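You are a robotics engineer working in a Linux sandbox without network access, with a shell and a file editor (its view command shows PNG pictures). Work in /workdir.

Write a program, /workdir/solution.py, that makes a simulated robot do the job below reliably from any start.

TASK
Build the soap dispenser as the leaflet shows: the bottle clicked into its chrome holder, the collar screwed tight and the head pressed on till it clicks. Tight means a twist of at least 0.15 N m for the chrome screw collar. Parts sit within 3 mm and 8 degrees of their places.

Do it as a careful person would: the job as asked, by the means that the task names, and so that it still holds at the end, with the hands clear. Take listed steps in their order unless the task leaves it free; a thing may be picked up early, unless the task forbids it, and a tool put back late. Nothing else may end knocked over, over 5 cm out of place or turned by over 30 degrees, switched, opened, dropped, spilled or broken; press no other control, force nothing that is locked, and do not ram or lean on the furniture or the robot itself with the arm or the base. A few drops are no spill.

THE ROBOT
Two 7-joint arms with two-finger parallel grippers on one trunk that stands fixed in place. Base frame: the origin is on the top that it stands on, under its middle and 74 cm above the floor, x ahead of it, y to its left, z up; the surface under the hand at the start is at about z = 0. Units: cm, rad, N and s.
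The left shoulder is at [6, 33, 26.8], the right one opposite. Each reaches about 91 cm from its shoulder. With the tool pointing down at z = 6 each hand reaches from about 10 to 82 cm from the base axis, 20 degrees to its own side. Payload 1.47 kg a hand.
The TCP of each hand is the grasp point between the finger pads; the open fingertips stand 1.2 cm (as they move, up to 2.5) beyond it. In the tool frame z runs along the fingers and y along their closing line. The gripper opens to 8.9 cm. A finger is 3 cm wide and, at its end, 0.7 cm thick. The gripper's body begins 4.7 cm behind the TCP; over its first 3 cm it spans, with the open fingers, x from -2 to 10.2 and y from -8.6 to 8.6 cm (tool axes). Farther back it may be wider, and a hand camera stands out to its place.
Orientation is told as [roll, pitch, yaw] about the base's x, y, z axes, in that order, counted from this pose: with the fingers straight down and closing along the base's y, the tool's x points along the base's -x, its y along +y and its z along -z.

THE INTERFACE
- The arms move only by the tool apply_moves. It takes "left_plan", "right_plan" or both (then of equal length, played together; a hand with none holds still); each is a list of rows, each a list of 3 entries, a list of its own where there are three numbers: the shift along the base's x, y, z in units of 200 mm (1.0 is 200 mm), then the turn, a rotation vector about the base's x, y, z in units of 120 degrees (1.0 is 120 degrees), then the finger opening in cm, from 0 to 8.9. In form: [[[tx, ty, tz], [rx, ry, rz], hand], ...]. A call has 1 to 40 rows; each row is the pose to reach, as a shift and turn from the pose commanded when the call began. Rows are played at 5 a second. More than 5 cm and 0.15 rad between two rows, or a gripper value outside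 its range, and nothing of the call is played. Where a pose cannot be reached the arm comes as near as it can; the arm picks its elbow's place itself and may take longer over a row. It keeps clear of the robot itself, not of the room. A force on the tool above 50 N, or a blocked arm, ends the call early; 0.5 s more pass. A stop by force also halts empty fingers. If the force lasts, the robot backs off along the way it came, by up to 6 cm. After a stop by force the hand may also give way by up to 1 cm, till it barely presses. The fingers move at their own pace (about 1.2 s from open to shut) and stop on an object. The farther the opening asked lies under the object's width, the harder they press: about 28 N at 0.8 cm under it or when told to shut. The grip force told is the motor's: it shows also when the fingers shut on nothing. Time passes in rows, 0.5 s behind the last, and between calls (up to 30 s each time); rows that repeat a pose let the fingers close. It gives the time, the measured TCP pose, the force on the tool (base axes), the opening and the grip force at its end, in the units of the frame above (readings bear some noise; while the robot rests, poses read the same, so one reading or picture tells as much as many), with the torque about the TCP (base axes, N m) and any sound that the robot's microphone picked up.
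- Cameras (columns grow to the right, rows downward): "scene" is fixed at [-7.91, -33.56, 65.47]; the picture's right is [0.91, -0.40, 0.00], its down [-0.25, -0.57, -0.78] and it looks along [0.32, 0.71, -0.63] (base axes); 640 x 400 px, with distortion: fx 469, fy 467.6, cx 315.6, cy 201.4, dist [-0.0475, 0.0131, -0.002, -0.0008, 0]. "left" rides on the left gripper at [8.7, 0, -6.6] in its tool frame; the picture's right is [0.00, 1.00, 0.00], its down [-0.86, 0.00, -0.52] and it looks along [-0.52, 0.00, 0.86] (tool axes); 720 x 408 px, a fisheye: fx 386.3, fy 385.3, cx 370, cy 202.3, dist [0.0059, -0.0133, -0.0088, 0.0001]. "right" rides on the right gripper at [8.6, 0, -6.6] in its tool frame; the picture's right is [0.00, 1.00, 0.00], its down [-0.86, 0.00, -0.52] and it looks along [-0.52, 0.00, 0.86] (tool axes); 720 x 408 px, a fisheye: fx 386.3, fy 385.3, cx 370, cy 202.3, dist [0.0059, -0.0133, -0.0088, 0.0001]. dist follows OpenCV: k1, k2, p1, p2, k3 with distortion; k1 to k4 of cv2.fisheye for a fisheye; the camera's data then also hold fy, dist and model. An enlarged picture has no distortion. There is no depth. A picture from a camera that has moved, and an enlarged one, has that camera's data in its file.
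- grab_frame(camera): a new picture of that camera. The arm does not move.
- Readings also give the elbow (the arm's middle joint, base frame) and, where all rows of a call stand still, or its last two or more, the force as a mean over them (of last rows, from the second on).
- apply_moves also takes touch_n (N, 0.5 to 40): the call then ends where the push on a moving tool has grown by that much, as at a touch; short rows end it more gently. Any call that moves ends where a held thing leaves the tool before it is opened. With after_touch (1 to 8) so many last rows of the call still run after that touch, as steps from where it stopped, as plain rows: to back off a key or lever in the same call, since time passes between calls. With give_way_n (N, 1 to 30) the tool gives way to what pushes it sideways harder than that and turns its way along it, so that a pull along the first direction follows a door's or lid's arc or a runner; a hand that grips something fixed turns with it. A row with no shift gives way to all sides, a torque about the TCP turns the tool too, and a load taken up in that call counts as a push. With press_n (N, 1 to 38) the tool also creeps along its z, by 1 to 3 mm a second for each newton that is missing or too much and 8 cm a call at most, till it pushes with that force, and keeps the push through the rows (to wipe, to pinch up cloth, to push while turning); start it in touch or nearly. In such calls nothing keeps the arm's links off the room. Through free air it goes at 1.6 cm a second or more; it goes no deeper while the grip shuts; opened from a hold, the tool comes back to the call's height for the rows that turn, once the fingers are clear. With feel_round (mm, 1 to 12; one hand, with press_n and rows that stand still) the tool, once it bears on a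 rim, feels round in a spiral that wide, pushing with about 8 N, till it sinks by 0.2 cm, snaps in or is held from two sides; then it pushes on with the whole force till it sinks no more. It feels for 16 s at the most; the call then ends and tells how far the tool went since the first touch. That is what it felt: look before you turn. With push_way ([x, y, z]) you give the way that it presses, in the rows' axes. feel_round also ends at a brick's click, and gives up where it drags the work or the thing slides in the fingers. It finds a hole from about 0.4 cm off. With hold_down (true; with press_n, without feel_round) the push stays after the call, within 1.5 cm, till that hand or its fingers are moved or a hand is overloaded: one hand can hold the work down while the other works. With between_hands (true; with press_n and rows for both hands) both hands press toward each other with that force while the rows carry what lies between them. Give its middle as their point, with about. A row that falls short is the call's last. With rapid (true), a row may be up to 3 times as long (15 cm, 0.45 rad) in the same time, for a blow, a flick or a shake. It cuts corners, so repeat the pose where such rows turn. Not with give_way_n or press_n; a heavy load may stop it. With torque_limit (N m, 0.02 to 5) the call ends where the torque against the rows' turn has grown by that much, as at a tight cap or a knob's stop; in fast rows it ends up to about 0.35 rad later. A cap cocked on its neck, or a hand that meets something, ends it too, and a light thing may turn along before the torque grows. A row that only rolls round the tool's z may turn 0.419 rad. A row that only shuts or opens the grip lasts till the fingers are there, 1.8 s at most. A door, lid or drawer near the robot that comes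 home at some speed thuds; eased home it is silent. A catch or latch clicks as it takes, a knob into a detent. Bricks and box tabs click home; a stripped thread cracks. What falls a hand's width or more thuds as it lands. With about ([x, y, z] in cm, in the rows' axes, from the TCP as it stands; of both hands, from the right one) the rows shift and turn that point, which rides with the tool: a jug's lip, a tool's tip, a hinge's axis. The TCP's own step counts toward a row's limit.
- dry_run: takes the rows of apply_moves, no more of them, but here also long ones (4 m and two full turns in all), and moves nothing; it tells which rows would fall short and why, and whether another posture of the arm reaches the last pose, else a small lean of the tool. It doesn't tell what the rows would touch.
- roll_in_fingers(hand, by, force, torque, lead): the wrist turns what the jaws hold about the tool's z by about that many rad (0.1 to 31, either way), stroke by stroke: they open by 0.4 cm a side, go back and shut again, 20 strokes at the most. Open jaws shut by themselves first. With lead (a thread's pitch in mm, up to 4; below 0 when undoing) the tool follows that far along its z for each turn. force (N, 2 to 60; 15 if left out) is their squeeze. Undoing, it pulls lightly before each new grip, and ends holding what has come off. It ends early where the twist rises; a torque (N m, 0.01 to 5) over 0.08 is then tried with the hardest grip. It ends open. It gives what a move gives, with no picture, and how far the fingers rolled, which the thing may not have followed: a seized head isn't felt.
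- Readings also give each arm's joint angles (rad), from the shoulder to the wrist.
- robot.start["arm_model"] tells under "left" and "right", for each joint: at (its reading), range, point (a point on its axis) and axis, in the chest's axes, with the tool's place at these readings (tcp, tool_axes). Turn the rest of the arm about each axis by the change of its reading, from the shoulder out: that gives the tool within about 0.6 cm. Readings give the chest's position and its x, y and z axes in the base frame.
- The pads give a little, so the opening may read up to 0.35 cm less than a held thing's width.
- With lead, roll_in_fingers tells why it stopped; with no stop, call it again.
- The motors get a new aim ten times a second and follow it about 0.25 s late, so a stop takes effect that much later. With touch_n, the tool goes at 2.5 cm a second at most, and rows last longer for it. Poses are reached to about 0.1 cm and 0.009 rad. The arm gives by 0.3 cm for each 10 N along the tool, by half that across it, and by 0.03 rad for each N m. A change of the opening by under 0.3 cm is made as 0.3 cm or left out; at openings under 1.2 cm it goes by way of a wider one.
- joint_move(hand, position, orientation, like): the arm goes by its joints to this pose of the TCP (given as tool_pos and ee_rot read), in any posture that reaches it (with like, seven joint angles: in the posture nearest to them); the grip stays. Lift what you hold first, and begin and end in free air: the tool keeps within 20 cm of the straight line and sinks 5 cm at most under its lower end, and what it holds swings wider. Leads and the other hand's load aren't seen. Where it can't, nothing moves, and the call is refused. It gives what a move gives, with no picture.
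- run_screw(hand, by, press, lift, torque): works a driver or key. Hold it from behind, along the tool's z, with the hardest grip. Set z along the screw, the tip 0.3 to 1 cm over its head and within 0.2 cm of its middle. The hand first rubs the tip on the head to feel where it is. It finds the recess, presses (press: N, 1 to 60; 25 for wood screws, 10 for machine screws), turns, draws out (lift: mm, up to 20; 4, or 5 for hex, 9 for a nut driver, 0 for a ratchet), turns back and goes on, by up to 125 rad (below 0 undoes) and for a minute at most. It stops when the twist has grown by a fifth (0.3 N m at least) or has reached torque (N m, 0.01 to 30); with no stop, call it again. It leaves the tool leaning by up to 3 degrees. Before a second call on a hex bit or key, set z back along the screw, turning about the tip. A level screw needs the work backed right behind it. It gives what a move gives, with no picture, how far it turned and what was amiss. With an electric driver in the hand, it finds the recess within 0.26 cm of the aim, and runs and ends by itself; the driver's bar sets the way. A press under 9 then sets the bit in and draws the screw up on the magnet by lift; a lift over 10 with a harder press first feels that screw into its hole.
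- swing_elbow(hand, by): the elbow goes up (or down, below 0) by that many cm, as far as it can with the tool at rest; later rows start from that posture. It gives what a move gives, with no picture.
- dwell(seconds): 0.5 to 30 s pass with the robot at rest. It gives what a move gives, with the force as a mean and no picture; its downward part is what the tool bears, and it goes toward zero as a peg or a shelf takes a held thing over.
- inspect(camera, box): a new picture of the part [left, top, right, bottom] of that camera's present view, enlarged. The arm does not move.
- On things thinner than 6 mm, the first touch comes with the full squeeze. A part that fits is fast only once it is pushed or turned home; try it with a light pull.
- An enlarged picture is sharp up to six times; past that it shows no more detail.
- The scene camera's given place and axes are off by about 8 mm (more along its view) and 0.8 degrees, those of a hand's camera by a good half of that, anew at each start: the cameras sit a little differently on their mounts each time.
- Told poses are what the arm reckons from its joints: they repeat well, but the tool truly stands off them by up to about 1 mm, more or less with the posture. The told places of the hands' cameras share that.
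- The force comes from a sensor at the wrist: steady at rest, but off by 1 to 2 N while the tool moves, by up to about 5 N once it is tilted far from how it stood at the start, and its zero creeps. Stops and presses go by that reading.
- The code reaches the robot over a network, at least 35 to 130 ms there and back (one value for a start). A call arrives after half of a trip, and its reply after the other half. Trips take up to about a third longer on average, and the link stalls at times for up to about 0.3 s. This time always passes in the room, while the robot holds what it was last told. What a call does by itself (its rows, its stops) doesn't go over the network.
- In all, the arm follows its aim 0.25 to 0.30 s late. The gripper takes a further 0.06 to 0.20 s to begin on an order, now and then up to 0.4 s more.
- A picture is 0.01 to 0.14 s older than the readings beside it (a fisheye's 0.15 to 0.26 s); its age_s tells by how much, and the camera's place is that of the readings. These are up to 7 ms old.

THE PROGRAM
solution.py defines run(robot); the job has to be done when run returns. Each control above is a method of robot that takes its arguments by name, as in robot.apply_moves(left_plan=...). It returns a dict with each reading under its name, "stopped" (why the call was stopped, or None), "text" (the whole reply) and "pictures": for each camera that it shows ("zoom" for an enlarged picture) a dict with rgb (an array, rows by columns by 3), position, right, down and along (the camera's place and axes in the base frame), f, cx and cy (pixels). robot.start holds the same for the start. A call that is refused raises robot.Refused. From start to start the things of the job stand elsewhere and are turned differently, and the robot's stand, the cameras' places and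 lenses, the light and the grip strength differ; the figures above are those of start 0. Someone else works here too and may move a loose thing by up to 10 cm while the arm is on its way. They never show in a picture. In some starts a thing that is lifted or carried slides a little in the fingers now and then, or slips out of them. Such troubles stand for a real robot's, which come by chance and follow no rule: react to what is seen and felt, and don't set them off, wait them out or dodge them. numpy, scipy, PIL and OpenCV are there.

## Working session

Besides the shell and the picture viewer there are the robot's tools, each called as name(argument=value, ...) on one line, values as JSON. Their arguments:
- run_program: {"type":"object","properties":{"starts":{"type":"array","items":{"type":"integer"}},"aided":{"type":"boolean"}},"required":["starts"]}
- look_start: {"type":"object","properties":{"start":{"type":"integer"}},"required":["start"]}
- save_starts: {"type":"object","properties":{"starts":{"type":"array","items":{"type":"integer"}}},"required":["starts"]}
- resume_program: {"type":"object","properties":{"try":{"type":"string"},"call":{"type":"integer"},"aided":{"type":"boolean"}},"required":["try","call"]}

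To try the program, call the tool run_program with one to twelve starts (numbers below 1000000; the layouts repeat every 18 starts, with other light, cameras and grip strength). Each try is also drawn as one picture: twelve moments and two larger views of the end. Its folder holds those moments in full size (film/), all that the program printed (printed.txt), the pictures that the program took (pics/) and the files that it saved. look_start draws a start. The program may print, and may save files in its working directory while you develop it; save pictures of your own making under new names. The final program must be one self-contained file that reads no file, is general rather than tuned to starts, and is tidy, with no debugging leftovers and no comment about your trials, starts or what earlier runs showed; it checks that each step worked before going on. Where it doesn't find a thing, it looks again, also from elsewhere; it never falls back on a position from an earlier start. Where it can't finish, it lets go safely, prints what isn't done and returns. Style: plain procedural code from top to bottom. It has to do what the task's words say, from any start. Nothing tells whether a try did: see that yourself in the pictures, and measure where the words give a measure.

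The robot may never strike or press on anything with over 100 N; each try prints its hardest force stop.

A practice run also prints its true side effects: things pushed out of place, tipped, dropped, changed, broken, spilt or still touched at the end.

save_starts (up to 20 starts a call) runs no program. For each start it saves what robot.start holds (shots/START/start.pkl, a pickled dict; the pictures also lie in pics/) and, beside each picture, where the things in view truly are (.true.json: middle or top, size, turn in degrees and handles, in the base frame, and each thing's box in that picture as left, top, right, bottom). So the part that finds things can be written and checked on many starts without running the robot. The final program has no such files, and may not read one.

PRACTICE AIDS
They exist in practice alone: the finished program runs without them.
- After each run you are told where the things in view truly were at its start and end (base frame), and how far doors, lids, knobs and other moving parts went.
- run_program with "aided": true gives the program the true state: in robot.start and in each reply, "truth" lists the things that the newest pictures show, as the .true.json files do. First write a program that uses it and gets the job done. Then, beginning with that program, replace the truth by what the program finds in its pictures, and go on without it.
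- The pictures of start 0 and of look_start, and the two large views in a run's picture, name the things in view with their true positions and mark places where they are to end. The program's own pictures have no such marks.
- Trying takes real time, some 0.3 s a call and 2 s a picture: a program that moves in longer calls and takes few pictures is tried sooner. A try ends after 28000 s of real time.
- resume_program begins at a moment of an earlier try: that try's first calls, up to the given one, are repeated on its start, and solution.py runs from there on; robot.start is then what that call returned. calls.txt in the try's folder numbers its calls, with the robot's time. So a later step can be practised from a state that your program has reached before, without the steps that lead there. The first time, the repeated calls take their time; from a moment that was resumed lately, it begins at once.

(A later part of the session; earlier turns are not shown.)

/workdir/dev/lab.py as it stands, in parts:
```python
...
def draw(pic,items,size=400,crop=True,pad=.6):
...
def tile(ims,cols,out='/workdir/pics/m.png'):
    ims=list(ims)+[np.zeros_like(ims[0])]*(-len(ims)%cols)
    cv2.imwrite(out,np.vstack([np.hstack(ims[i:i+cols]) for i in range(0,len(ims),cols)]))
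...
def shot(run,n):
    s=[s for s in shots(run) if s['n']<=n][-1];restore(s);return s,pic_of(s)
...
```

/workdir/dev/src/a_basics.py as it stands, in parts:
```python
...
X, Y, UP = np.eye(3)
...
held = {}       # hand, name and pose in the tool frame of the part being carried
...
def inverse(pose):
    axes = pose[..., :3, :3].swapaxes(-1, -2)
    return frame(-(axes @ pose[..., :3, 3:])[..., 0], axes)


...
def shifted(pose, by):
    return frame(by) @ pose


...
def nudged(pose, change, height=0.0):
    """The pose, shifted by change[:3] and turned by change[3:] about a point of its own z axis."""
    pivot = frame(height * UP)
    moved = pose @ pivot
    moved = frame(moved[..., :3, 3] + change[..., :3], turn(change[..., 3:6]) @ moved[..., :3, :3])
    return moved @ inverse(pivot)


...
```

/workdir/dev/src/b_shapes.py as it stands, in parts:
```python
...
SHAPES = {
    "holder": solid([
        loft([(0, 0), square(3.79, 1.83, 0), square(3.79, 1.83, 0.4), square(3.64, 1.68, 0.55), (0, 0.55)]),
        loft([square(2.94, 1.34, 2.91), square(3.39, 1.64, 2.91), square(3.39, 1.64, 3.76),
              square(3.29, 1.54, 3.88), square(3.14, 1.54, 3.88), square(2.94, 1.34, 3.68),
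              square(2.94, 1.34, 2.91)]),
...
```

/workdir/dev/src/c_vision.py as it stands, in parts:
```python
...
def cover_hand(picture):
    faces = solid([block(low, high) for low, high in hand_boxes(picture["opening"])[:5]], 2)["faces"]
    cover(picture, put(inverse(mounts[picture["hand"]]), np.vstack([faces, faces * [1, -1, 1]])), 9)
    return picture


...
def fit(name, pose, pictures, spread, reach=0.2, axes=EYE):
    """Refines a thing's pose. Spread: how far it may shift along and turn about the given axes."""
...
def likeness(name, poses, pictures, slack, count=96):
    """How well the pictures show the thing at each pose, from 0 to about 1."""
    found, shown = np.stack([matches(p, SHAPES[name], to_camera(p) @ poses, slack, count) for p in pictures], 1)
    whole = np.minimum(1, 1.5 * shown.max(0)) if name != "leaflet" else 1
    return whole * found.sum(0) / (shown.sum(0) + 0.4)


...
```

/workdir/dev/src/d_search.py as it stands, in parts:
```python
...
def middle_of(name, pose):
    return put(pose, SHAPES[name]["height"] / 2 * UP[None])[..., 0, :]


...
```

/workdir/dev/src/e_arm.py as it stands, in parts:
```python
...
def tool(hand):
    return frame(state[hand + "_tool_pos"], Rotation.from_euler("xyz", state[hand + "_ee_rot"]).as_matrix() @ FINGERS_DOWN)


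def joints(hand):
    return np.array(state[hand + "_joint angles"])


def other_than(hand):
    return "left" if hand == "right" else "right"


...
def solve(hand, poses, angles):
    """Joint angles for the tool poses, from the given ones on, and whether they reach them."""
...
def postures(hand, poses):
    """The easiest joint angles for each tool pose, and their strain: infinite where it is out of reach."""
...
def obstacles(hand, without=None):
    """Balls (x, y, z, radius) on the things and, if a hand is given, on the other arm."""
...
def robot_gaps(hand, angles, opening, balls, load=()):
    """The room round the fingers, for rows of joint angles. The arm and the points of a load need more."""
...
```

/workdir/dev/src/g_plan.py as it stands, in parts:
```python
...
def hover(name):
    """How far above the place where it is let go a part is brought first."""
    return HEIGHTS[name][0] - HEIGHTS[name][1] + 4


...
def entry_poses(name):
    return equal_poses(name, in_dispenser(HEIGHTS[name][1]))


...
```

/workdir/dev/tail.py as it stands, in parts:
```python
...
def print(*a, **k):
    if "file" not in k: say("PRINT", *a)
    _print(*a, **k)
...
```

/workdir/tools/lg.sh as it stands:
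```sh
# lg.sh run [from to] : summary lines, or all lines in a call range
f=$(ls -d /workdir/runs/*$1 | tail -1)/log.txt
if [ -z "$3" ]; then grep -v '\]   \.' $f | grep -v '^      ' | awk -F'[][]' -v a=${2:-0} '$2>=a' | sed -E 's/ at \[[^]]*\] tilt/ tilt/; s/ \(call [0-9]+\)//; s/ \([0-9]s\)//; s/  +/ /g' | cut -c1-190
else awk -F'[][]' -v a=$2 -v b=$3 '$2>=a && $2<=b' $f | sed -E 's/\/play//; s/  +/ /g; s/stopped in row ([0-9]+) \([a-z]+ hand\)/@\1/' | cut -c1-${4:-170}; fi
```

run_program(starts=[37,38,39,41,43,45,46,49,50,51,52], aided=true)

```text
start 37: the program ran to its end; ended at 1061 s after 851 calls; force stops 0; side effects: none; picture: runs/041_start37/film.png
truly, at the start (base frame, cm): blue neck seal middle [41.7, 24.3, 0.5], turned -21.0 degrees; white pump chamber middle [31.0, 20.4, 2.6], turned -128.0 degrees; steel valve ball middle [15.4, 11.0, 2.5], turned -82.0 degrees; steel pump spring middle [23.5, 14.4, 0.8], turned 106.0 degrees; green pump piston middle [20.4, 8.9, 4.2], turned -82.0 degrees; frosted square bottle middle [39.2, 37.9, 2.9], turned -94.0 degrees; chrome screw collar middle [38.8, 15.5, 1.7], turned 153.0 degrees; chrome pump head middle [30.5, 6.9, 1.4], turned -51.0 degrees; leaflet middle [60.2, 15.4, 13.3], turned -95.0 degrees; wash bag middle [48.5, 74.1, 6.3], turned -6.0 degrees; wash bag middle [48.4, -31.8, 6.3], turned 6.0 degrees; pump parts board middle [18.8, 4.4, 4.4], turned -82.0 degrees
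truly, at the end (base frame, cm): blue neck seal middle [30.0, 21.0, 11.8], turned -39.0 degrees; white pump chamber middle [30.0, 21.0, 7.0], turned 96.0 degrees; steel valve ball middle [30.0, 21.0, 8.7], turned -104.0 degrees; steel pump spring middle [30.0, 21.0, 9.8], turned -49.0 degrees; green pump piston middle [30.0, 21.0, 14.0], turned -101.0 degrees; frosted square bottle middle [30.0, 21.0, 6.2], turned 86.0 degrees; chrome screw collar middle [30.0, 21.0, 12.0], turned -132.0 degrees; chrome pump head middle [28.3, 21.0, 17.8], turned -91.0 degrees
Mishap: there is no room to set the chamber down
Mishap: the collar has slipped out of the fingers
The dispenser is built.

start 38: the program ran to its end; ended at 944 s after 829 calls; force stops 0; side effects: none; picture: runs/041_start38/film.png
truly, at the start (base frame, cm): blue neck seal middle [31.8, 38.0, 0.5], turned 35.0 degrees; white pump chamber middle [31.3, 16.8, 1.0], turned -66.0 degrees; steel valve ball middle [18.3, 3.8, 2.5], turned -110.0 degrees; steel pump spring middle [13.3, -11.2, 2.1], turned -146.0 degrees; green pump piston middle [21.6, -0.5, 4.2], turned -110.0 degrees; frosted square bottle middle [25.8, 56.6, 2.9], turned 61.0 degrees; chrome screw collar middle [4.7, 18.1, 1.7], turned 142.0 degrees; chrome pump head middle [13.7, 14.1, 1.4], turned -136.0 degrees; leaflet middle [50.5, 27.2, 13.3], turned -91.0 degrees; wash bag middle [38.5, 74.1, 6.3], turned -6.0 degrees; pump parts board middle [18.1, -3.6, 4.4], turned -110.0 degrees; wash bag middle [38.4, -31.8, 6.3], turned 6.0 degrees
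truly, at the end (base frame, cm): blue neck seal middle [19.9, 21.1, 11.8], turned -35.0 degrees; white pump chamber middle [19.9, 21.1, 7.0], turned -38.0 degrees; steel valve ball middle [19.9, 21.1, 8.7], turned 139.0 degrees; green pump piston middle [19.9, 21.1, 14.0], turned 159.0 degrees; frosted square bottle middle [19.9, 21.1, 6.2], turned 0.0 degrees; chrome screw collar middle [19.9, 21.1, 12.0], turned -175.0 degrees; chrome pump head middle [18.2, 21.1, 17.8], turned -90.0 degrees; wash bag middle [38.4, -31.8, 6.3], turned 6.0 degrees
The dispenser is built.

start 39: the program ran to its end; ended at 777 s after 652 calls; force stops 0; side effects: none; picture: runs/041_start39/film.png
truly, at the start (base frame, cm): blue neck seal middle [33.0, -8.4, 0.5], turned -1.0 degrees; white pump chamber middle [23.4, -11.7, 0.9], turned 47.0 degrees; steel valve ball middle [18.0, -37.7, 2.5], turned -62.0 degrees; steel pump spring middle [19.7, -2.8, 1.3], turned -49.0 degrees; green pump piston middle [23.3, -38.0, 4.2], turned -62.0 degrees; frosted square bottle middle [35.6, -21.8, 2.9], turned -60.0 degrees; chrome screw collar middle [29.8, 18.6, 1.7], turned 14.0 degrees; chrome pump head middle [28.4, -30.5, 1.4], turned -88.0 degrees; leaflet middle [55.0, -15.1, 13.3], turned -90.0 degrees; wash bag middle [38.4, -71.8, 6.3], turned 6.0 degrees; pump parts board middle [23.4, -42.8, 4.4], turned -62.0 degrees
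truly, at the end (base frame, cm): blue neck seal middle [20.0, -19.1, 11.8], turned 1.0 degrees; white pump chamber middle [20.0, -19.1, 7.0], turned -136.0 degrees; steel valve ball middle [20.0, -19.1, 8.7], turned 15.0 degrees; steel pump spring middle [20.0, -19.1, 9.8], turned -59.0 degrees; green pump piston middle [20.0, -19.0, 14.0], turned -47.0 degrees; frosted square bottle middle [20.0, -19.1, 6.2], turned -1.0 degrees; chrome screw collar middle [20.0, -19.1, 12.0], turned 16.0 degrees; chrome pump head middle [18.3, -19.0, 17.8], turned -91.0 degrees; wash bag middle [38.5, 34.1, 6.3], turned -6.0 degrees; pump parts board middle [23.4, -42.8, 4.4], turned -62.0 degrees
The dispenser is built.

start 41: the program ran to its end; ended at 972 s after 763 calls; force stops 0; side effects: none; picture: runs/041_start41/film.png
truly, at the start (base frame, cm): blue neck seal middle [37.1, 13.6, 0.5], turned -9.0 degrees; white pump chamber middle [26.4, 3.2, 1.3], turned -42.0 degrees; steel valve ball middle [17.9, -1.0, 2.5], turned -94.0 degrees; steel pump spring middle [26.5, 11.0, 1.3], turned 81.0 degrees; green pump piston middle [22.3, -4.2, 4.2], turned -94.0 degrees; frosted square bottle middle [29.2, 21.5, 2.9], turned 145.0 degrees; chrome screw collar middle [20.7, 32.2, 1.7], turned 86.0 degrees; chrome pump head middle [7.7, -23.0, 1.4], turned 70.0 degrees; wash bag middle [38.5, 64.1, 6.3], turned -6.0 degrees; leaflet middle [53.3, 13.8, 13.3], turned -85.0 degrees; pump parts board middle [19.8, -8.2, 4.4], turned -94.0 degrees
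truly, at the end (base frame, cm): blue neck seal middle [20.0, 11.0, 11.8], turned -43.0 degrees; white pump chamber middle [20.0, 11.0, 7.0], turned -79.0 degrees; steel pump spring middle [20.0, 11.0, 9.8], turned 10.0 degrees; green pump piston middle [20.0, 11.0, 14.0], turned -84.0 degrees; frosted square bottle middle [20.0, 11.0, 6.2], turned -4.0 degrees; chrome screw collar middle [20.0, 11.0, 12.0], turned 62.0 degrees; chrome pump head middle [18.3, 11.1, 17.8], turned -91.0 degrees; wash bag middle [38.4, -41.8, 6.3], turned 6.0 degrees
The dispenser is built.

start 43: the program ran to its end; ended at 1288 s after 1297 calls; force stops 0; side effects: none; picture: runs/041_start43/film.png
truly, at the start (base frame, cm): blue neck seal middle [38.4, 14.5, 0.5], turned -30.0 degrees; white pump chamber middle [23.8, 0.7, 1.0], turned 109.0 degrees; steel valve ball middle [10.6, -7.5, 2.5], turned -50.0 degrees; steel pump spring middle [8.0, 4.1, 1.3], turned -145.0 degrees; green pump piston middle [16.0, -6.7, 4.2], turned -50.0 degrees; frosted square bottle middle [31.5, 30.8, 2.9], turned -162.0 degrees; chrome screw collar middle [15.9, 22.0, 1.7], turned 84.0 degrees; chrome pump head middle [28.2, 16.6, 1.4], turned -13.0 degrees; leaflet middle [54.6, 10.8, 13.3], turned -93.0 degrees; pump parts board middle [16.9, -11.4, 4.4], turned -50.0 degrees; wash bag middle [38.4, -41.8, 6.3], turned 6.0 degrees
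truly, at the end (base frame, cm): blue neck seal middle [20.0, 10.9, 11.7], turned -63.0 degrees; white pump chamber middle [20.0, 10.9, 7.0], turned 136.0 degrees; steel valve ball middle [20.0, 10.9, 8.7], turned -69.0 degrees; steel pump spring middle [20.0, 10.9, 9.8], turned -171.0 degrees; green pump piston middle [20.0, 10.9, 14.0], turned -35.0 degrees; frosted square bottle middle [20.0, 10.9, 6.2], turned 90.0 degrees; chrome screw collar middle [20.0, 10.9, 12.0], turned 67.0 degrees; chrome pump head middle [18.4, 10.8, 17.8], turned -88.0 degrees; wash bag middle [38.4, -41.8, 6.3], turned 6.0 degrees
Mishap: the bottle does not go in as it is held
Mishap: the hand has stopped short of the collar
The dispenser is built.

start 45: the program ran to its end; ended at 766 s after 746 calls; force stops 0; side effects: none; picture: runs/041_start45/film.png
truly, at the start (base frame, cm): blue neck seal middle [14.2, 56.7, 0.5], turned -112.0 degrees; white pump chamber middle [17.1, 31.0, 1.0], turned 153.0 degrees; steel valve ball middle [20.3, 10.5, 2.5], turned -123.0 degrees; steel pump spring middle [19.5, 3.5, 2.1], turned -19.0 degrees; green pump piston middle [22.6, 5.6, 4.2], turned -123.0 degrees; frosted square bottle middle [30.2, 36.0, 2.9], turned -97.0 degrees; chrome screw collar middle [43.3, 52.3, 1.7], turned -100.0 degrees; chrome pump head middle [12.4, 20.2, 1.4], turned 45.0 degrees; leaflet middle [54.1, 15.4, 13.3], turned -86.0 degrees; wash bag middle [43.5, 79.1, 6.3], turned -6.0 degrees; wash bag middle [43.4, -26.8, 6.3], turned 6.0 degrees; pump parts board middle [18.5, 3.3, 4.4], turned -123.0 degrees
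truly, at the end (base frame, cm): blue neck seal middle [25.0, 26.0, 11.8], turned 154.0 degrees; white pump chamber middle [25.0, 26.0, 7.0], turned -62.0 degrees; steel valve ball middle [25.0, 26.0, 8.7], turned -164.0 degrees; steel pump spring middle [25.0, 26.0, 9.8], turned -3.0 degrees; green pump piston middle [25.0, 26.0, 14.0], turned -97.0 degrees; frosted square bottle middle [25.0, 26.0, 6.2], turned -94.0 degrees; chrome screw collar middle [25.0, 26.0, 12.0], turned -157.0 degrees; chrome pump head middle [23.3, 26.0, 17.8], turned -89.0 degrees
The dispenser is built.

start 46: the program ran to its end; ended at 829 s after 660 calls; force stops 0; side effects: none; picture: runs/041_start46/film.png
truly, at the start (base frame, cm): blue neck seal middle [27.5, -8.0, 0.5], turned -19.0 degrees; white pump chamber middle [17.5, -37.8, 1.0], turned 165.0 degrees; steel valve ball middle [28.6, -31.3, 2.5], turned -95.0 degrees; steel pump spring middle [16.4, -18.7, 1.3], turned -139.0 degrees; green pump piston middle [32.9, -34.5, 4.2], turned -95.0 degrees; frosted square bottle middle [38.2, 12.0, 2.9], turned 57.0 degrees; chrome screw collar middle [24.4, 12.5, 1.7], turned -99.0 degrees; chrome pump head middle [42.1, -49.2, 1.4], turned 94.0 degrees; pump parts board middle [30.3, -38.5, 4.4], turned -95.0 degrees; wash bag middle [48.4, -71.8, 6.3], turned 6.0 degrees; leaflet middle [62.4, -32.0, 13.3], turned -99.0 degrees; wash bag middle [48.5, 34.1, 6.3], turned -6.0 degrees
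truly, at the end (base frame, cm): blue neck seal middle [29.9, -19.1, 11.8], turned -36.0 degrees; white pump chamber middle [30.0, -19.1, 7.0], turned -13.0 degrees; steel valve ball middle [30.0, -19.1, 8.7], turned -75.0 degrees; steel pump spring middle [29.9, -19.1, 9.8], turned -118.0 degrees; green pump piston middle [30.0, -19.1, 14.0], turned -84.0 degrees; frosted square bottle middle [29.9, -19.1, 6.2], turned 88.0 degrees; chrome screw collar middle [29.9, -19.1, 12.0], turned -145.0 degrees; chrome pump head middle [28.3, -19.1, 17.9], turned -90.0 degrees; pump parts board middle [30.3, -38.5, 4.4], turned -95.0 degrees
The dispenser is built.

start 49: the program ran to its end; ended at 923 s after 713 calls; force stops 0; side effects: none; picture: runs/041_start49/film.png
truly, at the start (base frame, cm): blue neck seal middle [44.9, -19.1, 0.5], turned 166.0 degrees; white pump chamber middle [40.9, -53.8, 1.0], turned 88.0 degrees; steel valve ball middle [29.6, -32.0, 2.5], turned -90.0 degrees; steel pump spring middle [15.5, -16.1, 1.3], turned 60.0 degrees; green pump piston middle [34.2, -34.8, 4.2], turned -90.0 degrees; frosted square bottle middle [43.9, -32.4, 2.9], turned -80.0 degrees; chrome screw collar middle [37.5, 12.3, 1.7], turned 46.0 degrees; chrome pump head middle [20.0, -35.8, 1.4], turned -1.0 degrees; leaflet middle [63.2, -11.5, 13.3], turned -86.0 degrees; pump parts board middle [32.0, -39.0, 4.4], turned -90.0 degrees; wash bag middle [48.4, -71.8, 6.3], turned 6.0 degrees; wash bag middle [48.5, 34.1, 6.3], turned -6.0 degrees
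truly, at the end (base frame, cm): blue neck seal middle [30.0, -19.1, 11.8], turned 176.0 degrees; white pump chamber middle [30.0, -19.0, 7.0], turned -26.0 degrees; steel valve ball middle [30.0, -19.0, 8.7], turned -101.0 degrees; green pump piston middle [30.0, -19.0, 14.0], turned -49.0 degrees; frosted square bottle middle [30.0, -19.0, 6.2], turned 86.0 degrees; chrome screw collar middle [30.0, -19.0, 12.0], turned -8.0 degrees; chrome pump head middle [28.4, -19.0, 17.9], turned -91.0 degrees; pump parts board middle [32.0, -39.0, 4.4], turned -90.0 degrees
Mishap: the chamber is not home
Mishap: no hand can get at the chamber
The dispenser is built.

start 50: the program ran to its end; ended at 805 s after 678 calls; force stops 0; side effects: none; picture: runs/041_start50/film.png
truly, at the start (base frame, cm): blue neck seal middle [23.5, 15.3, 0.5], turned -152.0 degrees; white pump chamber middle [25.1, -21.5, 1.8], turned 24.0 degrees; steel valve ball middle [18.8, -13.2, 2.5], turned -57.0 degrees; steel pump spring middle [36.1, 12.9, 1.3], turned 99.0 degrees; green pump piston middle [24.1, -13.1, 4.2], turned -57.0 degrees; frosted square bottle middle [21.0, 24.0, 2.9], turned -23.0 degrees; chrome screw collar middle [31.0, 36.3, 1.7], turned -125.0 degrees; chrome pump head middle [40.0, 19.3, 1.4], turned 9.0 degrees; leaflet middle [58.0, 5.2, 13.3], turned -86.0 degrees; pump parts board middle [24.6, -17.8, 4.4], turned -57.0 degrees; wash bag middle [43.5, 59.1, 6.3], turned -6.0 degrees
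truly, at the end (base frame, cm): blue neck seal middle [25.0, 6.0, 11.8], turned -152.0 degrees; white pump chamber middle [25.0, 6.0, 7.0], turned -61.0 degrees; steel valve ball middle [25.0, 6.0, 8.7], turned 158.0 degrees; steel pump spring middle [25.0, 6.0, 9.8], turned 95.0 degrees; green pump piston middle [25.0, 6.0, 14.0], turned -42.0 degrees; frosted square bottle middle [25.0, 6.0, 6.2], turned 0.0 degrees; chrome screw collar middle [25.0, 6.0, 12.0], turned 169.0 degrees; chrome pump head middle [23.3, 6.0, 17.8], turned -91.0 degrees; wash bag middle [43.4, -46.8, 6.3], turned 6.0 degrees; wash bag middle [43.5, 59.1, 6.3], turned -6.0 degrees
The dispenser is built.

start 51: the program ran to its end; ended at 476 s after 407 calls; force stops 0; side effects: none; picture: runs/041_start51/film.png
truly, at the start (base frame, cm): blue neck seal middle [30.5, -6.0, 0.5], turned -176.0 degrees; white pump chamber middle [49.7, -42.4, 1.0], turned -34.0 degrees; steel valve ball middle [27.6, -33.7, 2.5], turned -84.0 degrees; steel pump spring middle [15.8, -31.1, 1.3], turned -63.0 degrees; green pump piston middle [32.5, -35.9, 4.2], turned -84.0 degrees; frosted square bottle middle [14.6, -10.1, 2.9], turned -178.0 degrees; chrome screw collar middle [48.5, -11.3, 1.7], turned -8.0 degrees; chrome pump head middle [44.8, -25.7, 1.4], turned -121.0 degrees; leaflet middle [64.0, -8.2, 13.3], turned -86.0 degrees; pump parts board middle [30.8, -40.4, 4.4], turned -84.0 degrees; wash bag middle [48.4, -71.8, 6.3], turned 6.0 degrees; wash bag middle [48.5, 34.1, 6.3], turned -6.0 degrees
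truly, at the end (base frame, cm): blue neck seal middle [29.9, -19.0, 11.9], turned 169.0 degrees; white pump chamber middle [30.0, -19.0, 7.1], turned -115.0 degrees; steel valve ball middle [27.7, -33.7, 2.5], turned -88.0 degrees; steel pump spring middle [15.8, -31.1, 1.3], turned -63.0 degrees; green pump piston middle [32.5, -36.0, 4.2], turned -84.0 degrees; frosted square bottle middle [30.0, -19.0, 6.2], turned 0.0 degrees; chrome screw collar middle [48.5, -11.3, 1.7], turned -8.0 degrees; chrome pump head middle [44.8, -25.7, 1.4], turned -121.0 degrees; pump parts board middle [30.8, -40.4, 4.4], turned -84.0 degrees
Mishap: the ball does not go in as it is held
Mishap: there is no room to set the ball down
Mishap: there is no room to set the ball down
Mishap: there is no room to set the ball down
Mishap: there is no room to set the ball down
Mishap: there is no room to set the ball down
Mishap: there is no room to set the ball down
Mishap: there is no room to set the ball down
Mishap: there is no room to set the ball down
Mishap: there is no room to set the ball down
Mishap: there is no room to set the ball down
Not done: ball, spring, piston, collar, head

start 52: the program ran to its end; ended at 543 s after 307 calls; force stops 0; side effects: none; picture: runs/041_start52/film.png
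truly, at the start (base frame, cm): blue neck seal middle [29.7, 0.9, 0.5], turned 93.0 degrees; white pump chamber middle [22.3, 11.0, 1.0], turned -61.0 degrees; steel valve ball middle [17.4, -4.9, 2.5], turned -111.0 degrees; steel pump spring middle [35.9, -28.8, 1.3], turned 95.0 degrees; green pump piston middle [20.7, -9.2, 4.2], turned -111.0 degrees; frosted square bottle middle [17.6, 13.6, 2.9], turned 113.0 degrees; chrome screw collar middle [28.7, 31.0, 1.7], turned -38.0 degrees; chrome pump head middle [30.1, 10.2, 1.4], turned 170.0 degrees; leaflet middle [58.5, 1.0, 13.3], turned -89.0 degrees; pump parts board middle [17.2, -12.3, 4.4], turned -111.0 degrees; wash bag middle [43.5, 59.1, 6.3], turned -6.0 degrees; wash bag middle [43.4, -46.8, 6.3], turned 6.0 degrees
truly, at the end (base frame, cm): blue neck seal middle [25.0, 6.0, 11.8], turned 108.0 degrees; white pump chamber middle [22.3, 11.0, 1.0], turned -61.0 degrees; steel valve ball middle [17.4, -4.9, 2.5], turned -111.0 degrees; steel pump spring middle [35.9, -28.8, 1.3], turned 95.0 degrees; green pump piston middle [20.7, -9.2, 4.2], turned -111.0 degrees; frosted square bottle middle [25.0, 6.0, 6.2], turned 0.0 degrees; chrome screw collar middle [28.7, 31.0, 1.7], turned -38.0 degrees; chrome pump head middle [42.1, 34.2, 1.4], turned 150.0 degrees; wash bag middle [43.4, -46.8, 6.3], turned 6.0 degrees; wash bag middle [43.5, 59.1, 6.3], turned -6.0 degrees
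Mishap: no hand can get at the chamber
Mishap: no hand can get at the chamber
Mishap: no hand can get at the chamber
Mishap: no hand can get at the chamber
Mishap: no hand can get at the chamber
Mishap: no hand can get at the chamber
Mishap: no hand can get at the chamber
Mishap: no hand can get at the chamber
Mishap: no hand can get at the chamber
Mishap: no hand can get at the chamber
Not done: chamber, ball, spring, piston, collar, head
```

```bash
cd /workdir; bash tools/lg.sh 041_start51 280 | cut -c1-170 | head -16; n=$(grep -m1 "ball does not go" runs/041_start51/log.txt | sed -E 's/\[([0-9]+)\].*/\1/'); bash tools/lg.sh 041_start51 $((n-7)) $((n+2)) 200; echo; bash tools/lg.sh 041_start52 | grep -v "measure_load\|note_load\|close_in" | cut -c1-150 | head -40
```

```text
[281] note_load in tool [-2.6 -0.01 2.77] chamber tilt 83.0 | TRUE [49.7, -42.5, 1.0] tilt 83 yaw -35.0 err [-0.04 0.04 0.08]
[284] measure_load scores [0.41] in tool [-2.6 -0.01 2.77] chamber tilt 83.1 | TRUE [49.7, -42.5, 8.9] tilt 83 yaw -35.0 err [-0. 0.05 0.15]
[292] aim score [0.37] spot [ 29.82 -18.97 0. ] seal tilt 0.0 | TRUE [29.9, -19.0, 11.9] tilt 1 yaw 169.0 err [-0.08 0.03 -0.13]
[293] measure_load scores [0.48] in tool [-2.6 -0.01 2.77] chamber tilt 0.2 | TRUE [30.0, -18.9, 21.7] tilt 0 yaw -136.0 err [ 0.02 -0.14 0.03]
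[296] lower chamber True bottom [ 29.76 -19.01 6.25]
[306] bore_shows () [0.25]
[318] bore_shows () [0.21]
[330] bore_shows () [0.03]
[338] see_on_dispenser score [0.47] chamber tilt 0.7 | TRUE [30.0, -19.0, 7.2] tilt 1 yaw -116.0 err [-0.07 0.03 -0.16]
[341] bore_shows ('chamber',) [0.51]
[354] press_on top 12.56 clicks 1 pops 0
[354] build_in ===== chamber DONE t=412.0 real=681 clicks 1 pops 0
[364] plan_grasp ball goalz 12.7 left pitch 0 width 1.1 merit 1.90 at [ 27.5 -33.05 4.48] way [0. 0. 8.] (10s)
[371] find_near score 0.54 ball tilt 0.0 | TRUE [27.6, -33.7, 2.5] tilt 0 yaw -84.0 err [ 0.13 0.06 -0.05]
[376] close_in ball True last score [0.54]
[378] note_load in tool [ 0.4 -0.01 1.94] ball tilt 0.0 | TRUE [27.7, -33.7, 2.5] tilt 1 yaw -84.0 err [ 0.05 -0.03 0.02]
[374] . close_in/move l [27.68, -33.21, 5.24] F [0.1, 0.0, -0.1] Mz -0.01 o 2.07 0.0 {'touch_n': 5} 
[375] . close_in/move l [27.74, -33.31, 4.38] F [0.4, 0.1, 0.2] Mz -0.01 o 2.07 0.0 {'touch_n': 5} 
[376] close_in ball True last score [0.54] (1s)
[377] . pick_up/grip l [27.73, -33.33, 4.45] F [0.4, 0.0, 0.4] Mz -0.01 o 1.09 15.5 
[378] note_load in tool [ 0.4 -0.01 1.94] ball at [ 27.75 -33.73 2.52] tilt 0.0 | TRUE [27.7, -33.7, 2.5] tilt 1 yaw -84.0 (call 378) err [ 0.05 -0.03 0.02] (0s)
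[379] . pick_up/move l [27.73, -33.29, 8.43] F [0.4, 0.0, -0.1] Mz -0.01 o 1.09 18.4 {'touch_n': 10} 
[380] . glide/move l [27.76, -33.33, 12.43] F [0.6, 0.4, -0.2] Mz -0.01 o 1.09 18.3 
[381] measure_load scores [0.57] in tool [ 0.4 -0.01 1.94] ball at [ 27.78 -33.73 10.5 ] tilt 0.0 | TRUE [27.7, -33.7, 10.5] tilt 1 yaw -84.0 (call 381) err [ 0.08 -0.03 -0. ] (0s)
[381] PRINT Mishap: the ball does not go in as it is held
[382] measure_load scores [0.58] in tool [ 0.38 -0.01 1.95] ball at [ 27.79 -33.71 10.48] tilt 0.0 | TRUE [27.7, -33.7, 10.5] tilt 1 yaw -84.0 (call 382) err [ 0.09 -0.01 -0.02] (0s)
[383] measure_load scores [0.57] in tool [ 0.38 -0.01 1.95] ball at [ 27.79 -33.71 10.48] tilt 0.0 | TRUE [27.7, -33.7, 10.5] tilt 1 yaw -84.0 (call 383) err [ 0.09 -0.01 -0.02] (0s)
[383] PRINT Mishap: there is no room to set the ball down

[19] fit_mount left 0.51
[35] fit_mount right 0.50
[35] survey 
[45] plan_grasp seal goalz 11.8 left pitch 0 width 3.8 merit 1.68 at [29.67 -0.27 2.8 ] way [0. 0. 8.]
[45] plan_grasp chamber goalz 6.2 NONE
[45] plan_grasp chamber goalz 0.4 NONE
[54] plan_grasp head goalz 16.9 right pitch -20 width 3.12 merit 1.55 at [30.49 9.28 3.41] way [0.89 1.07 7.88] (25s)
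[67] plan_grasp bottle goalz 0.6 right pitch 60 width 5.8 merit 0.84 at [21.01 15.12 4.32] way [0. 0. 8.]
[74] find_near score 0.34 bottle tilt 90.0 | TRUE [17.6, 13.6, 2.9] tilt 90 yaw 113.0 err [-0.05 -0.04 -0.01]
[87] REFUSED joint_move it found no way there; nothing moved
[89] REFUSED joint_move it found no way there; nothing moved
[90] REFUSED joint_move it found no way there; nothing moved
[91] REFUSED joint_move it found no way there; nothing moved
[92] REFUSED joint_move it found no way there; nothing moved
[94] REFUSED joint_move it found no way there; nothing moved
[102] aim score [0.39] spot [25. 6.07 0. ] holder tilt 0.0
[106] lower bottle True bottom [25.06 6.07 0.66]
[117] see_on_dispenser score [0.43] bottle tilt 1.0 | TRUE [25.0, 6.0, 6.3] tilt 0 yaw 0.0 err [-0.17 0.04 -0.08]
[130] press_on top 11.88 clicks 1 pops 0
[130] build_in ===== bottle DONE t=215.7 real=473 clicks 1 pops 0 (80s)
[140] plan_grasp seal goalz 11.8 left pitch 0 width 3.8 merit 1.74 at [29.67 -0.27 2.8 ] way [0. 0. 8.]
[147] find_near score 0.69 seal tilt 0.0 | TRUE [29.7, 0.9, 0.5] tilt 0 yaw 93.0 err [-0.03 0.02 -0.05]
[165] aim score [0.34] spot [24.97 6.03 0. ] bottle tilt 0.0 | TRUE [25.0, 6.0, 6.2] tilt 0 yaw 0.0 err [-0.03 0.03 0.02]
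[169] lower seal True bottom [24.99 6.02 11.86]
[179] see_on_dispenser score [0.54] seal tilt 0.6 | TRUE [25.0, 6.0, 12.2] tilt 0 yaw 108.0 err [-0.02 0.05 -0. ]
[193] press_on top 12.24 clicks 1 pops 0
[193] build_in ===== seal DONE t=289.6 real=557 clicks 1 pops 0 (10s)
[194] plan_grasp chamber goalz 6.2 NONE
[201] find_near score 0.61 chamber tilt 82.6 | TRUE [22.3, 11.0, 1.0] tilt 83 yaw -61.0 err [-0.05 -0.04 -0.23]
[202] plan_grasp chamber goalz 6.2 NONE
[202] plan_grasp chamber goalz 0.4 NONE
[211] plan_grasp head goalz 0.1 left pitch -10 width 3.12 merit 1.61 at [30.58 9.42 4.43] way [0. 0. 8.] (21s)
[217] find_near score 0.54 head tilt 0.0 | TRUE [30.1, 10.2, 1.4] tilt 0 yaw 170.0 err [-0. -0.03 -0. ]
[227] nozzle_turn -0.6 yaw 170.3
[231] nozzle_turn -0.6 yaw 149.6
[237] plan_grasp chamber goalz 6.2 NONE
[243] find_near score 0.63 chamber tilt 83.0 | TRUE [22.3, 11.0, 1.0] tilt 83 yaw -61.0 err [0.03 0. 0.05]
[244] plan_grasp chamber goalz 6.2 NONE
[244] plan_grasp chamber goalz 0.4 NONE
[244] PRINT Mishap: no hand can get at the chamber
```

```bash
cd /workdir; bash tools/lg.sh 041_start49 | awk '/lower chamber/{f=1} f{print} /chamber DONE/{exit}' | cut -c1-170; echo; bash tools/lg.sh 041_start37 | sed -n 4,22p | cut -c1-170
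```

```text
[197] lower chamber True bottom [ 29.91 -19.02 6.17]
[207] bore_shows () [0.21]
[219] bore_shows () [0.22]
[231] bore_shows () [0.27]
[235] see_on_dispenser score [0.23] chamber tilt 7.1 | TRUE [30.0, -19.0, 7.1] tilt 1 yaw -22.0 err [-0.1 0.03 3.72]
[238] bore_shows () [0.19]
[250] bore_shows () [0.19]
[262] bore_shows () [0.1]
[270] see_on_dispenser score [0.49] chamber tilt 1.0 | TRUE [30.0, -19.0, 7.1] tilt 1 yaw -22.0 err [ 0.14 0. -0.19]
[270] PRINT Mishap: the chamber is not home
[271] plan_grasp chamber goalz 6.2 NONE (13s)
[277] find_near score 0.51 chamber tilt 1.0 | TRUE [30.0, -19.0, 7.1] tilt 1 yaw -22.0 err [ 0.06 0.03 -0.19]
[278] plan_grasp chamber goalz 6.2 NONE (14s)
[278] plan_grasp chamber goalz 0.4 NONE (40s)
[278] PRINT Mishap: no hand can get at the chamber
[281] bore_shows ('chamber',) [0.32]
[294] press_on top 12.51 clicks 1 pops 0
[294] build_in ===== chamber DONE t=422.8 real=724 clicks 1 pops 0

[45] plan_grasp chamber goalz 0.4 right pitch 70 width 2.22 merit 0.91 at [29.16 21.71 6.46] way [0. 0. 8.]
[52] find_near score 0.07 chamber tilt 64.4 | TRUE [31.0, 20.4, 2.6] tilt 64 yaw -128.0 err [-0.04 -0.26 0.09]
[60] find_near score 0.39 chamber tilt 64.4 | TRUE [31.0, 20.4, 2.6] tilt 64 yaw -128.0 err [-0.03 0.15 0.09]
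[60] close_in chamber False last score [0.39] (11s)
[70] plan_grasp chamber goalz 0.4 left pitch 90 width 2.22 merit 0.92 at [30.3 20.39 5.18] way [ 1.24 -3.73 6.97]
[76] find_near score 0.43 chamber tilt 64.4 | TRUE [31.0, 20.4, 2.6] tilt 64 yaw -128.0 err [-0.04 0.02 0.09]
[81] close_in chamber True last score [0.43]
[83] note_load in tool [-1.37 -0.01 2.25] chamber tilt 64.4 | TRUE [31.0, 20.4, 2.6] tilt 64 yaw -128.0 err [-0.11 0.1 0.09]
[88] note_load in tool [-0.44 0.02 3.96] chamber tilt 16.5 | TRUE [31.4, 18.0, 9.4] tilt 16 yaw -118.0 err [0.11 0.04 0.01]
[88] find_swung_load [0.57 0.06]
[88] measure_load scores [0.57 0.06] in tool [-0.44 0.02 3.96] chamber tilt 16.5 | TRUE [31.4, 18.0, 9.4] tilt 16 yaw -118.0 err [0.11 0.04 0.01]
[89] measure_load scores [0.64] in tool [-0.44 0.02 3.96] chamber tilt 16.5 | TRUE [31.4, 18.0, 9.4] tilt 16 yaw -118.0 err [0.11 0.04 0.01]
[89] PRINT Mishap: there is no room to set the chamber down
[90] measure_load scores [0.63] in tool [-0.44 0.02 3.96] chamber tilt 16.5 | TRUE [31.4, 18.0, 9.4] tilt 16 yaw -118.0 err [0.11 0.04 0.01]
[91] measure_load scores [0.63] in tool [-0.44 0.02 3.96] chamber tilt 16.5 | TRUE [31.4, 18.0, 9.4] tilt 16 yaw -118.0 err [0.11 0.04 0.01]
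[95] measure_load scores [0.44] in tool [-0.43 -0. 3.84] chamber tilt 35.0 | TRUE [37.9, -7.0, 14.7] tilt 34 yaw 15.0 err [0.09 0.1 0.05]
[110] plan_grasp seal goalz 11.8 left pitch 0 width 3.8 merit 2.03 at [41.75 24. 2.8 ] way [0. 0. 8.]
[119] plan_grasp spring goalz 11.8 left pitch -90 width 1.58 merit 0.12 at [24.62 14.45 2.92] way [0. 0. 8.]
[128] plan_grasp collar goalz 11.0 left pitch 0 width 4.55 merit 1.88 at [38.83 15.52 2.84] way [0. 0. 8.]
```

```bash
cd /workdir; cat > /tmp/v2.py <<'EOF'
exec(open('/workdir/dev/lab.py').read())
def dbg(run,n):
    s,p=shot(run,n);hand,name=held['hand'],held['name']
    goals=entry_poses(name);poses=goals@inverse(held['pose']);balls=obstacles(hand)
    above,strain=postures(hand,shifted(poses,hover(name)*UP));below,reached=solve(hand,poses,above)
    print(run,name,hand,joints('left'),joints('right'),tool(other_than(hand))[:3,3]);print(held['pose'])
    for k in range(0,len(poses),max(1,len(poses)//8)): print(k,poses[k,:3,3],poses[k,:3,2],strain[k],reached[k],robot_gaps(hand,np.linspace(below[k],above[k],3),held['width']+1,balls))
dbg('041_start51',381)
n=int(re.search(r'\[(\d+)\] PRINT Mishap: the bottle does not',open('/workdir/runs/041_start43/log.txt').read()).group(1))
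dbg('041_start43',n)
EOF
python /tmp/v2.py;  bash tools/lg.sh 041_start43 | sed -n 4,14p | cut -c1-170
```

```text
041_start51 ball left [ 1.196  0.972  0.127  0.881 -0.113  1.293 -0.272] [-0.339 -0.705 -0.099  1.983 -0.07   1.864  0.117] [ 26.03 -45.03  44.98]
[[-1.    -0.    -0.     0.397]
 [-0.     1.    -0.006 -0.008]
 [ 0.    -0.006 -1.     2.483]
 [ 0.     0.     0.     1.   ]]
0 [ 30.451 -18.995  15.183] [ 0.    -0.006 -1.   ] 0.11711178203578933 True [0.075 2.067 3.   ]
3 [ 30.319 -18.721  15.183] [ 0.004 -0.004 -1.   ] 0.0911826416827802 True [0.075 2.067 3.   ]
6 [ 30.031 -18.621  15.183] [ 0.006  0.    -1.   ] 0.07727971559968722 True [0.075 2.067 3.   ]
9 [ 29.757 -18.754  15.183] [ 0.004  0.004 -1.   ] 0.07861249191871253 True [0.075 2.067 3.   ]
12 [ 29.657 -19.041  15.183] [-0.     0.006 -1.   ] 0.08943347043638142 True [0.075 2.067 3.   ]
15 [ 29.79  -19.315  15.183] [-0.004  0.004 -1.   ] 0.11622022840277746 True [0.075 2.067 3.   ]
18 [ 30.077 -19.415  15.183] [-0.006 -0.    -1.   ] 0.19952294346792177 True [0.075 2.067 3.   ]
21 [ 30.351 -19.282  15.183] [-0.004 -0.004 -1.   ] 0.28704471178000934 True [0.075 2.067 3.   ]
041_start43 bottle right [-0.328 -0.707 -0.106  1.983 -0.07   1.866  0.124] [ 0.754  0.656  0.112  1.635  0.764  1.789 -2.489] [25.99 45.   45.03]
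[[-0.342 -0.003  0.94  -7.569]
 [-0.002  1.     0.003 -0.003]
 [-0.94  -0.001 -0.342  3.116]
 [ 0.     0.     0.     1.   ]]
0 [19.957 10.54   8.779] [-0.003  0.94  -0.342] 0.2741216787356102 True [-1.567 -0.312  0.869]
1 [20.313 10.86   8.779] [-0.94  -0.003 -0.342] 0.17188661115716736 True [1.494 2.216 3.   ]
2 [19.994 11.216  8.779] [ 0.003 -0.94  -0.342] inf False [-0.244 -0.381 -0.201]
3 [19.638 10.896  8.779] [ 0.94   0.003 -0.342] 0.29381807088558387 True [-1.828 -2.011 -1.921]
[45] plan_grasp chamber goalz 6.2 left pitch 80 width 2.22 merit 1.28 at [20.85 -0.39 3.02] way [0. 0. 8.]
[57] plan_grasp spring goalz 11.9 right pitch -30 width 1.58 merit 1.22 at [7.97 4.17 3.75] way [1.04 1.79 7.73] (11s)
[110] plan_grasp collar goalz 11.0 right pitch 10 width 4.55 merit 1.71 at [15.95 21.8 2.96] way [0. 0. 8.] (11s)
[119] plan_grasp head goalz 16.9 right pitch 0 width 3.12 merit 2.21 at [28.56 18.06 3.89] way [0. 0. 8.] (14s)
[136] plan_grasp bottle goalz 0.6 right pitch 70 width 5.8 merit 1.52 at [29.09 30.95 3.88] way [0. 0. 8.]
[143] find_near score 0.41 bottle tilt 90.0 | TRUE [31.5, 30.8, 2.9] tilt 90 yaw -162.0 err [ 0.08 0.06 -0.01]
[148] close_in bottle True last score [0.41]
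[150] note_load in tool [-1.41 -0.01 1.54] bottle tilt 90.1 | TRUE [31.5, 30.8, 2.9] tilt 90 yaw 71.0 err [ 0.06 0.01 -0.01]
[153] measure_load scores [0.59] in tool [-1.41 -0.01 1.54] bottle tilt 90.4 | TRUE [31.5, 30.8, 10.8] tilt 90 yaw 95.0 err [ 0.1 -0.03 -0.01]
[161] aim score [0.25] spot [20.03 10.95 0. ] holder tilt 0.0
[162] measure_load scores [0.36] in tool [-2. 0.01 1.16] bottle tilt 0.2 | TRUE [19.9, 10.8, 13.2] tilt 6 yaw 0.0 err [0.67 0.05 0.07]
```

```bash
cd /workdir; bash tools/lg.sh 041_start43 160 | grep "measure_load\|lower\|Mishap" | head -16 | cut -c1-170; cat > /tmp/v3.py <<'EOF'
exec(open('/workdir/dev/lab.py').read())
ims=[]
s,p=shot('041_start43',153);SHAPES['load']=s['load'];cover_hand(p);ims.append(draw(p,[(SHAPES['load'],tool('right')@held['pose'])],500,crop=False))
s,p=shot('041_start43',162);SHAPES['load']=s['load'];cover_hand(p);ax=tool('right');b=held['pose']
ims.append(draw(p,[(SHAPES['load'],ax@b)],500,crop=False))
for sw in np.arange(-.2,.21,.025):
    ch=np.mgrid[-1.5:1.55:0.05, 0:1, -1.5:1.55:0.05, 0:1, 0:1, 0:1].reshape(6,-1).T;ch[:,4]=sw
    t=nudged(b,ch,5.7);o=[]
    for nm in('load','bottle'):
        r=likeness(nm,ax@t,[p],.05);q=fit(nm,ax@t[r.argmax()],[p],[.1,.03,.1,0,0,0],.08,ax);o+=[likeness(nm,q[None],[p],.025),middle_of('bottle',q)]
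    print(round(sw,3),*o)
tile(ims,2)
EOF
python /tmp/v3.py
```

```text
[162] measure_load scores [0.36] in tool [-2. 0.01 1.16] bottle tilt 0.2 | TRUE [19.9, 10.8, 13.2] tilt 6 yaw 0.0 err [0.67 0.05 0.07]
[218] lower bottle False bottom [19.92 10.82 3.68]
[220] measure_load scores [0.34] in tool [-2. 0.01 1.16] bottle tilt 0.2 | TRUE [19.4, 11.0, 13.5] tilt 6 yaw 0.0 err [0.65 0.01 0.12]
[228] measure_load scores [0.36] in tool [-2. 0.01 1.16] bottle tilt 0.2 | TRUE [19.4, 11.0, 13.5] tilt 6 yaw 0.0 err [ 0.68 -0.02 0.04]
[283] lower bottle False bottom [19.88 10.86 3.69]
[285] measure_load scores [0.36] in tool [-2. 0.01 1.16] bottle tilt 0.4 | TRUE [19.2, 10.8, 13.5] tilt 6 yaw 0.0 err [0.72 0.03 0.08]
[293] measure_load scores [0.32] in tool [-2.21 0.01 1.17] bottle tilt 0.2 | TRUE [19.3, 10.9, 13.3] tilt 7 yaw 0.0 err [0.71 0.09 0.16]
[348] lower bottle False bottom [19.93 10.81 3.8 ]
[350] measure_load scores [0.31] in tool [-2.21 0.01 1.17] bottle tilt 0.2 | TRUE [19.2, 10.8, 13.5] tilt 7 yaw 0.0 err [0.7 0.04 0.12]
[358] measure_load scores [0.32] in tool [-2.21 0.01 1.17] bottle tilt 0.2 | TRUE [19.2, 10.9, 13.4] tilt 7 yaw 0.0 err [ 0.68 -0.01 0.19]
[414] lower bottle False bottom [20.18 10.83 4.08]
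[415] PRINT Mishap: the bottle does not go in as it is held
[416] measure_load scores [0.36] in tool [-3.06 0.02 1.5 ] bottle tilt 0.3 | TRUE [19.2, 10.8, 13.0] tilt 8 yaw 1.0 err [ 0.67 0.02 -0.36]
[420] measure_load scores [0.34] in tool [-3.27 0.02 1.41] bottle tilt 89.9 | TRUE [34.0, -5.1, 9.6] tilt 82 yaw -89.0 err [-0.01 -0.19 0.79]
[540] measure_load scores [0.58] in tool [-1.06 0. 1.68] bottle tilt 89.8 | TRUE [34.0, -4.5, 10.9] tilt 90 yaw -21.0 err [ 0.02 0.09 -0.03]
[551] measure_load scores [0.5] in tool [-1.08 -0. 1.68] bottle tilt 49.3 | TRUE [37.4, 5.9, 16.4] tilt 49 yaw -111.0 err [-0.05 -0.01 -0.01]
-0.2 [0.288] [21.717 10.838 13.062] [0.298] [21.153 10.827 13.154]
-0.175 [0.304] [21.557 10.838 13.07 ] [0.283] [21.067 10.826 13.161]
-0.15 [0.335] [21.38  10.823 12.935] [0.273] [21.447 10.83  13.011]
-0.125 [0.322] [21.238 10.83  12.881] [0.288] [20.502 10.84  12.677]
-0.1 [0.316] [21.087 10.834 12.828] [0.314] [20.793 10.834 12.637]
-0.075 [0.359] [20.659 10.832 12.966] [0.293] [20.62  10.833 12.563]
-0.05 [0.347] [20.539 10.834 12.955] [0.324] [20.57  10.826 13.152]
-0.025 [0.306] [20.38  10.841 12.902] [0.317] [20.184 10.833 12.636]
-0.0 [0.337] [20.512 10.821 13.179] [0.302] [20.075 10.845 12.247]
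0.025 [0.375] [20.422 10.846 13.235] [0.329] [20.277 10.835 13.109]
0.05 [0.359] [20.215 10.825 13.151] [0.292] [20.005 10.831 13.019]
0.075 [0.362] [20.039 10.831 13.109] [0.324] [19.923 10.822 13.013]
0.1 [0.348] [19.919 10.833 13.175] [0.377] [19.864 10.828 13.057]
0.125 [0.369] [19.816 10.836 13.237] [0.394] [19.815 10.817 13.162]
0.15 [0.397] [19.671 10.84  13.229] [0.387] [19.605 10.842 13.045]
0.175 [0.328] [19.555 10.829 13.172] [0.358] [19.697 10.844 13.326]
0.2 [0.305] [19.402 10.837 13.143] [0.394] [19.212 10.828 12.549]
```

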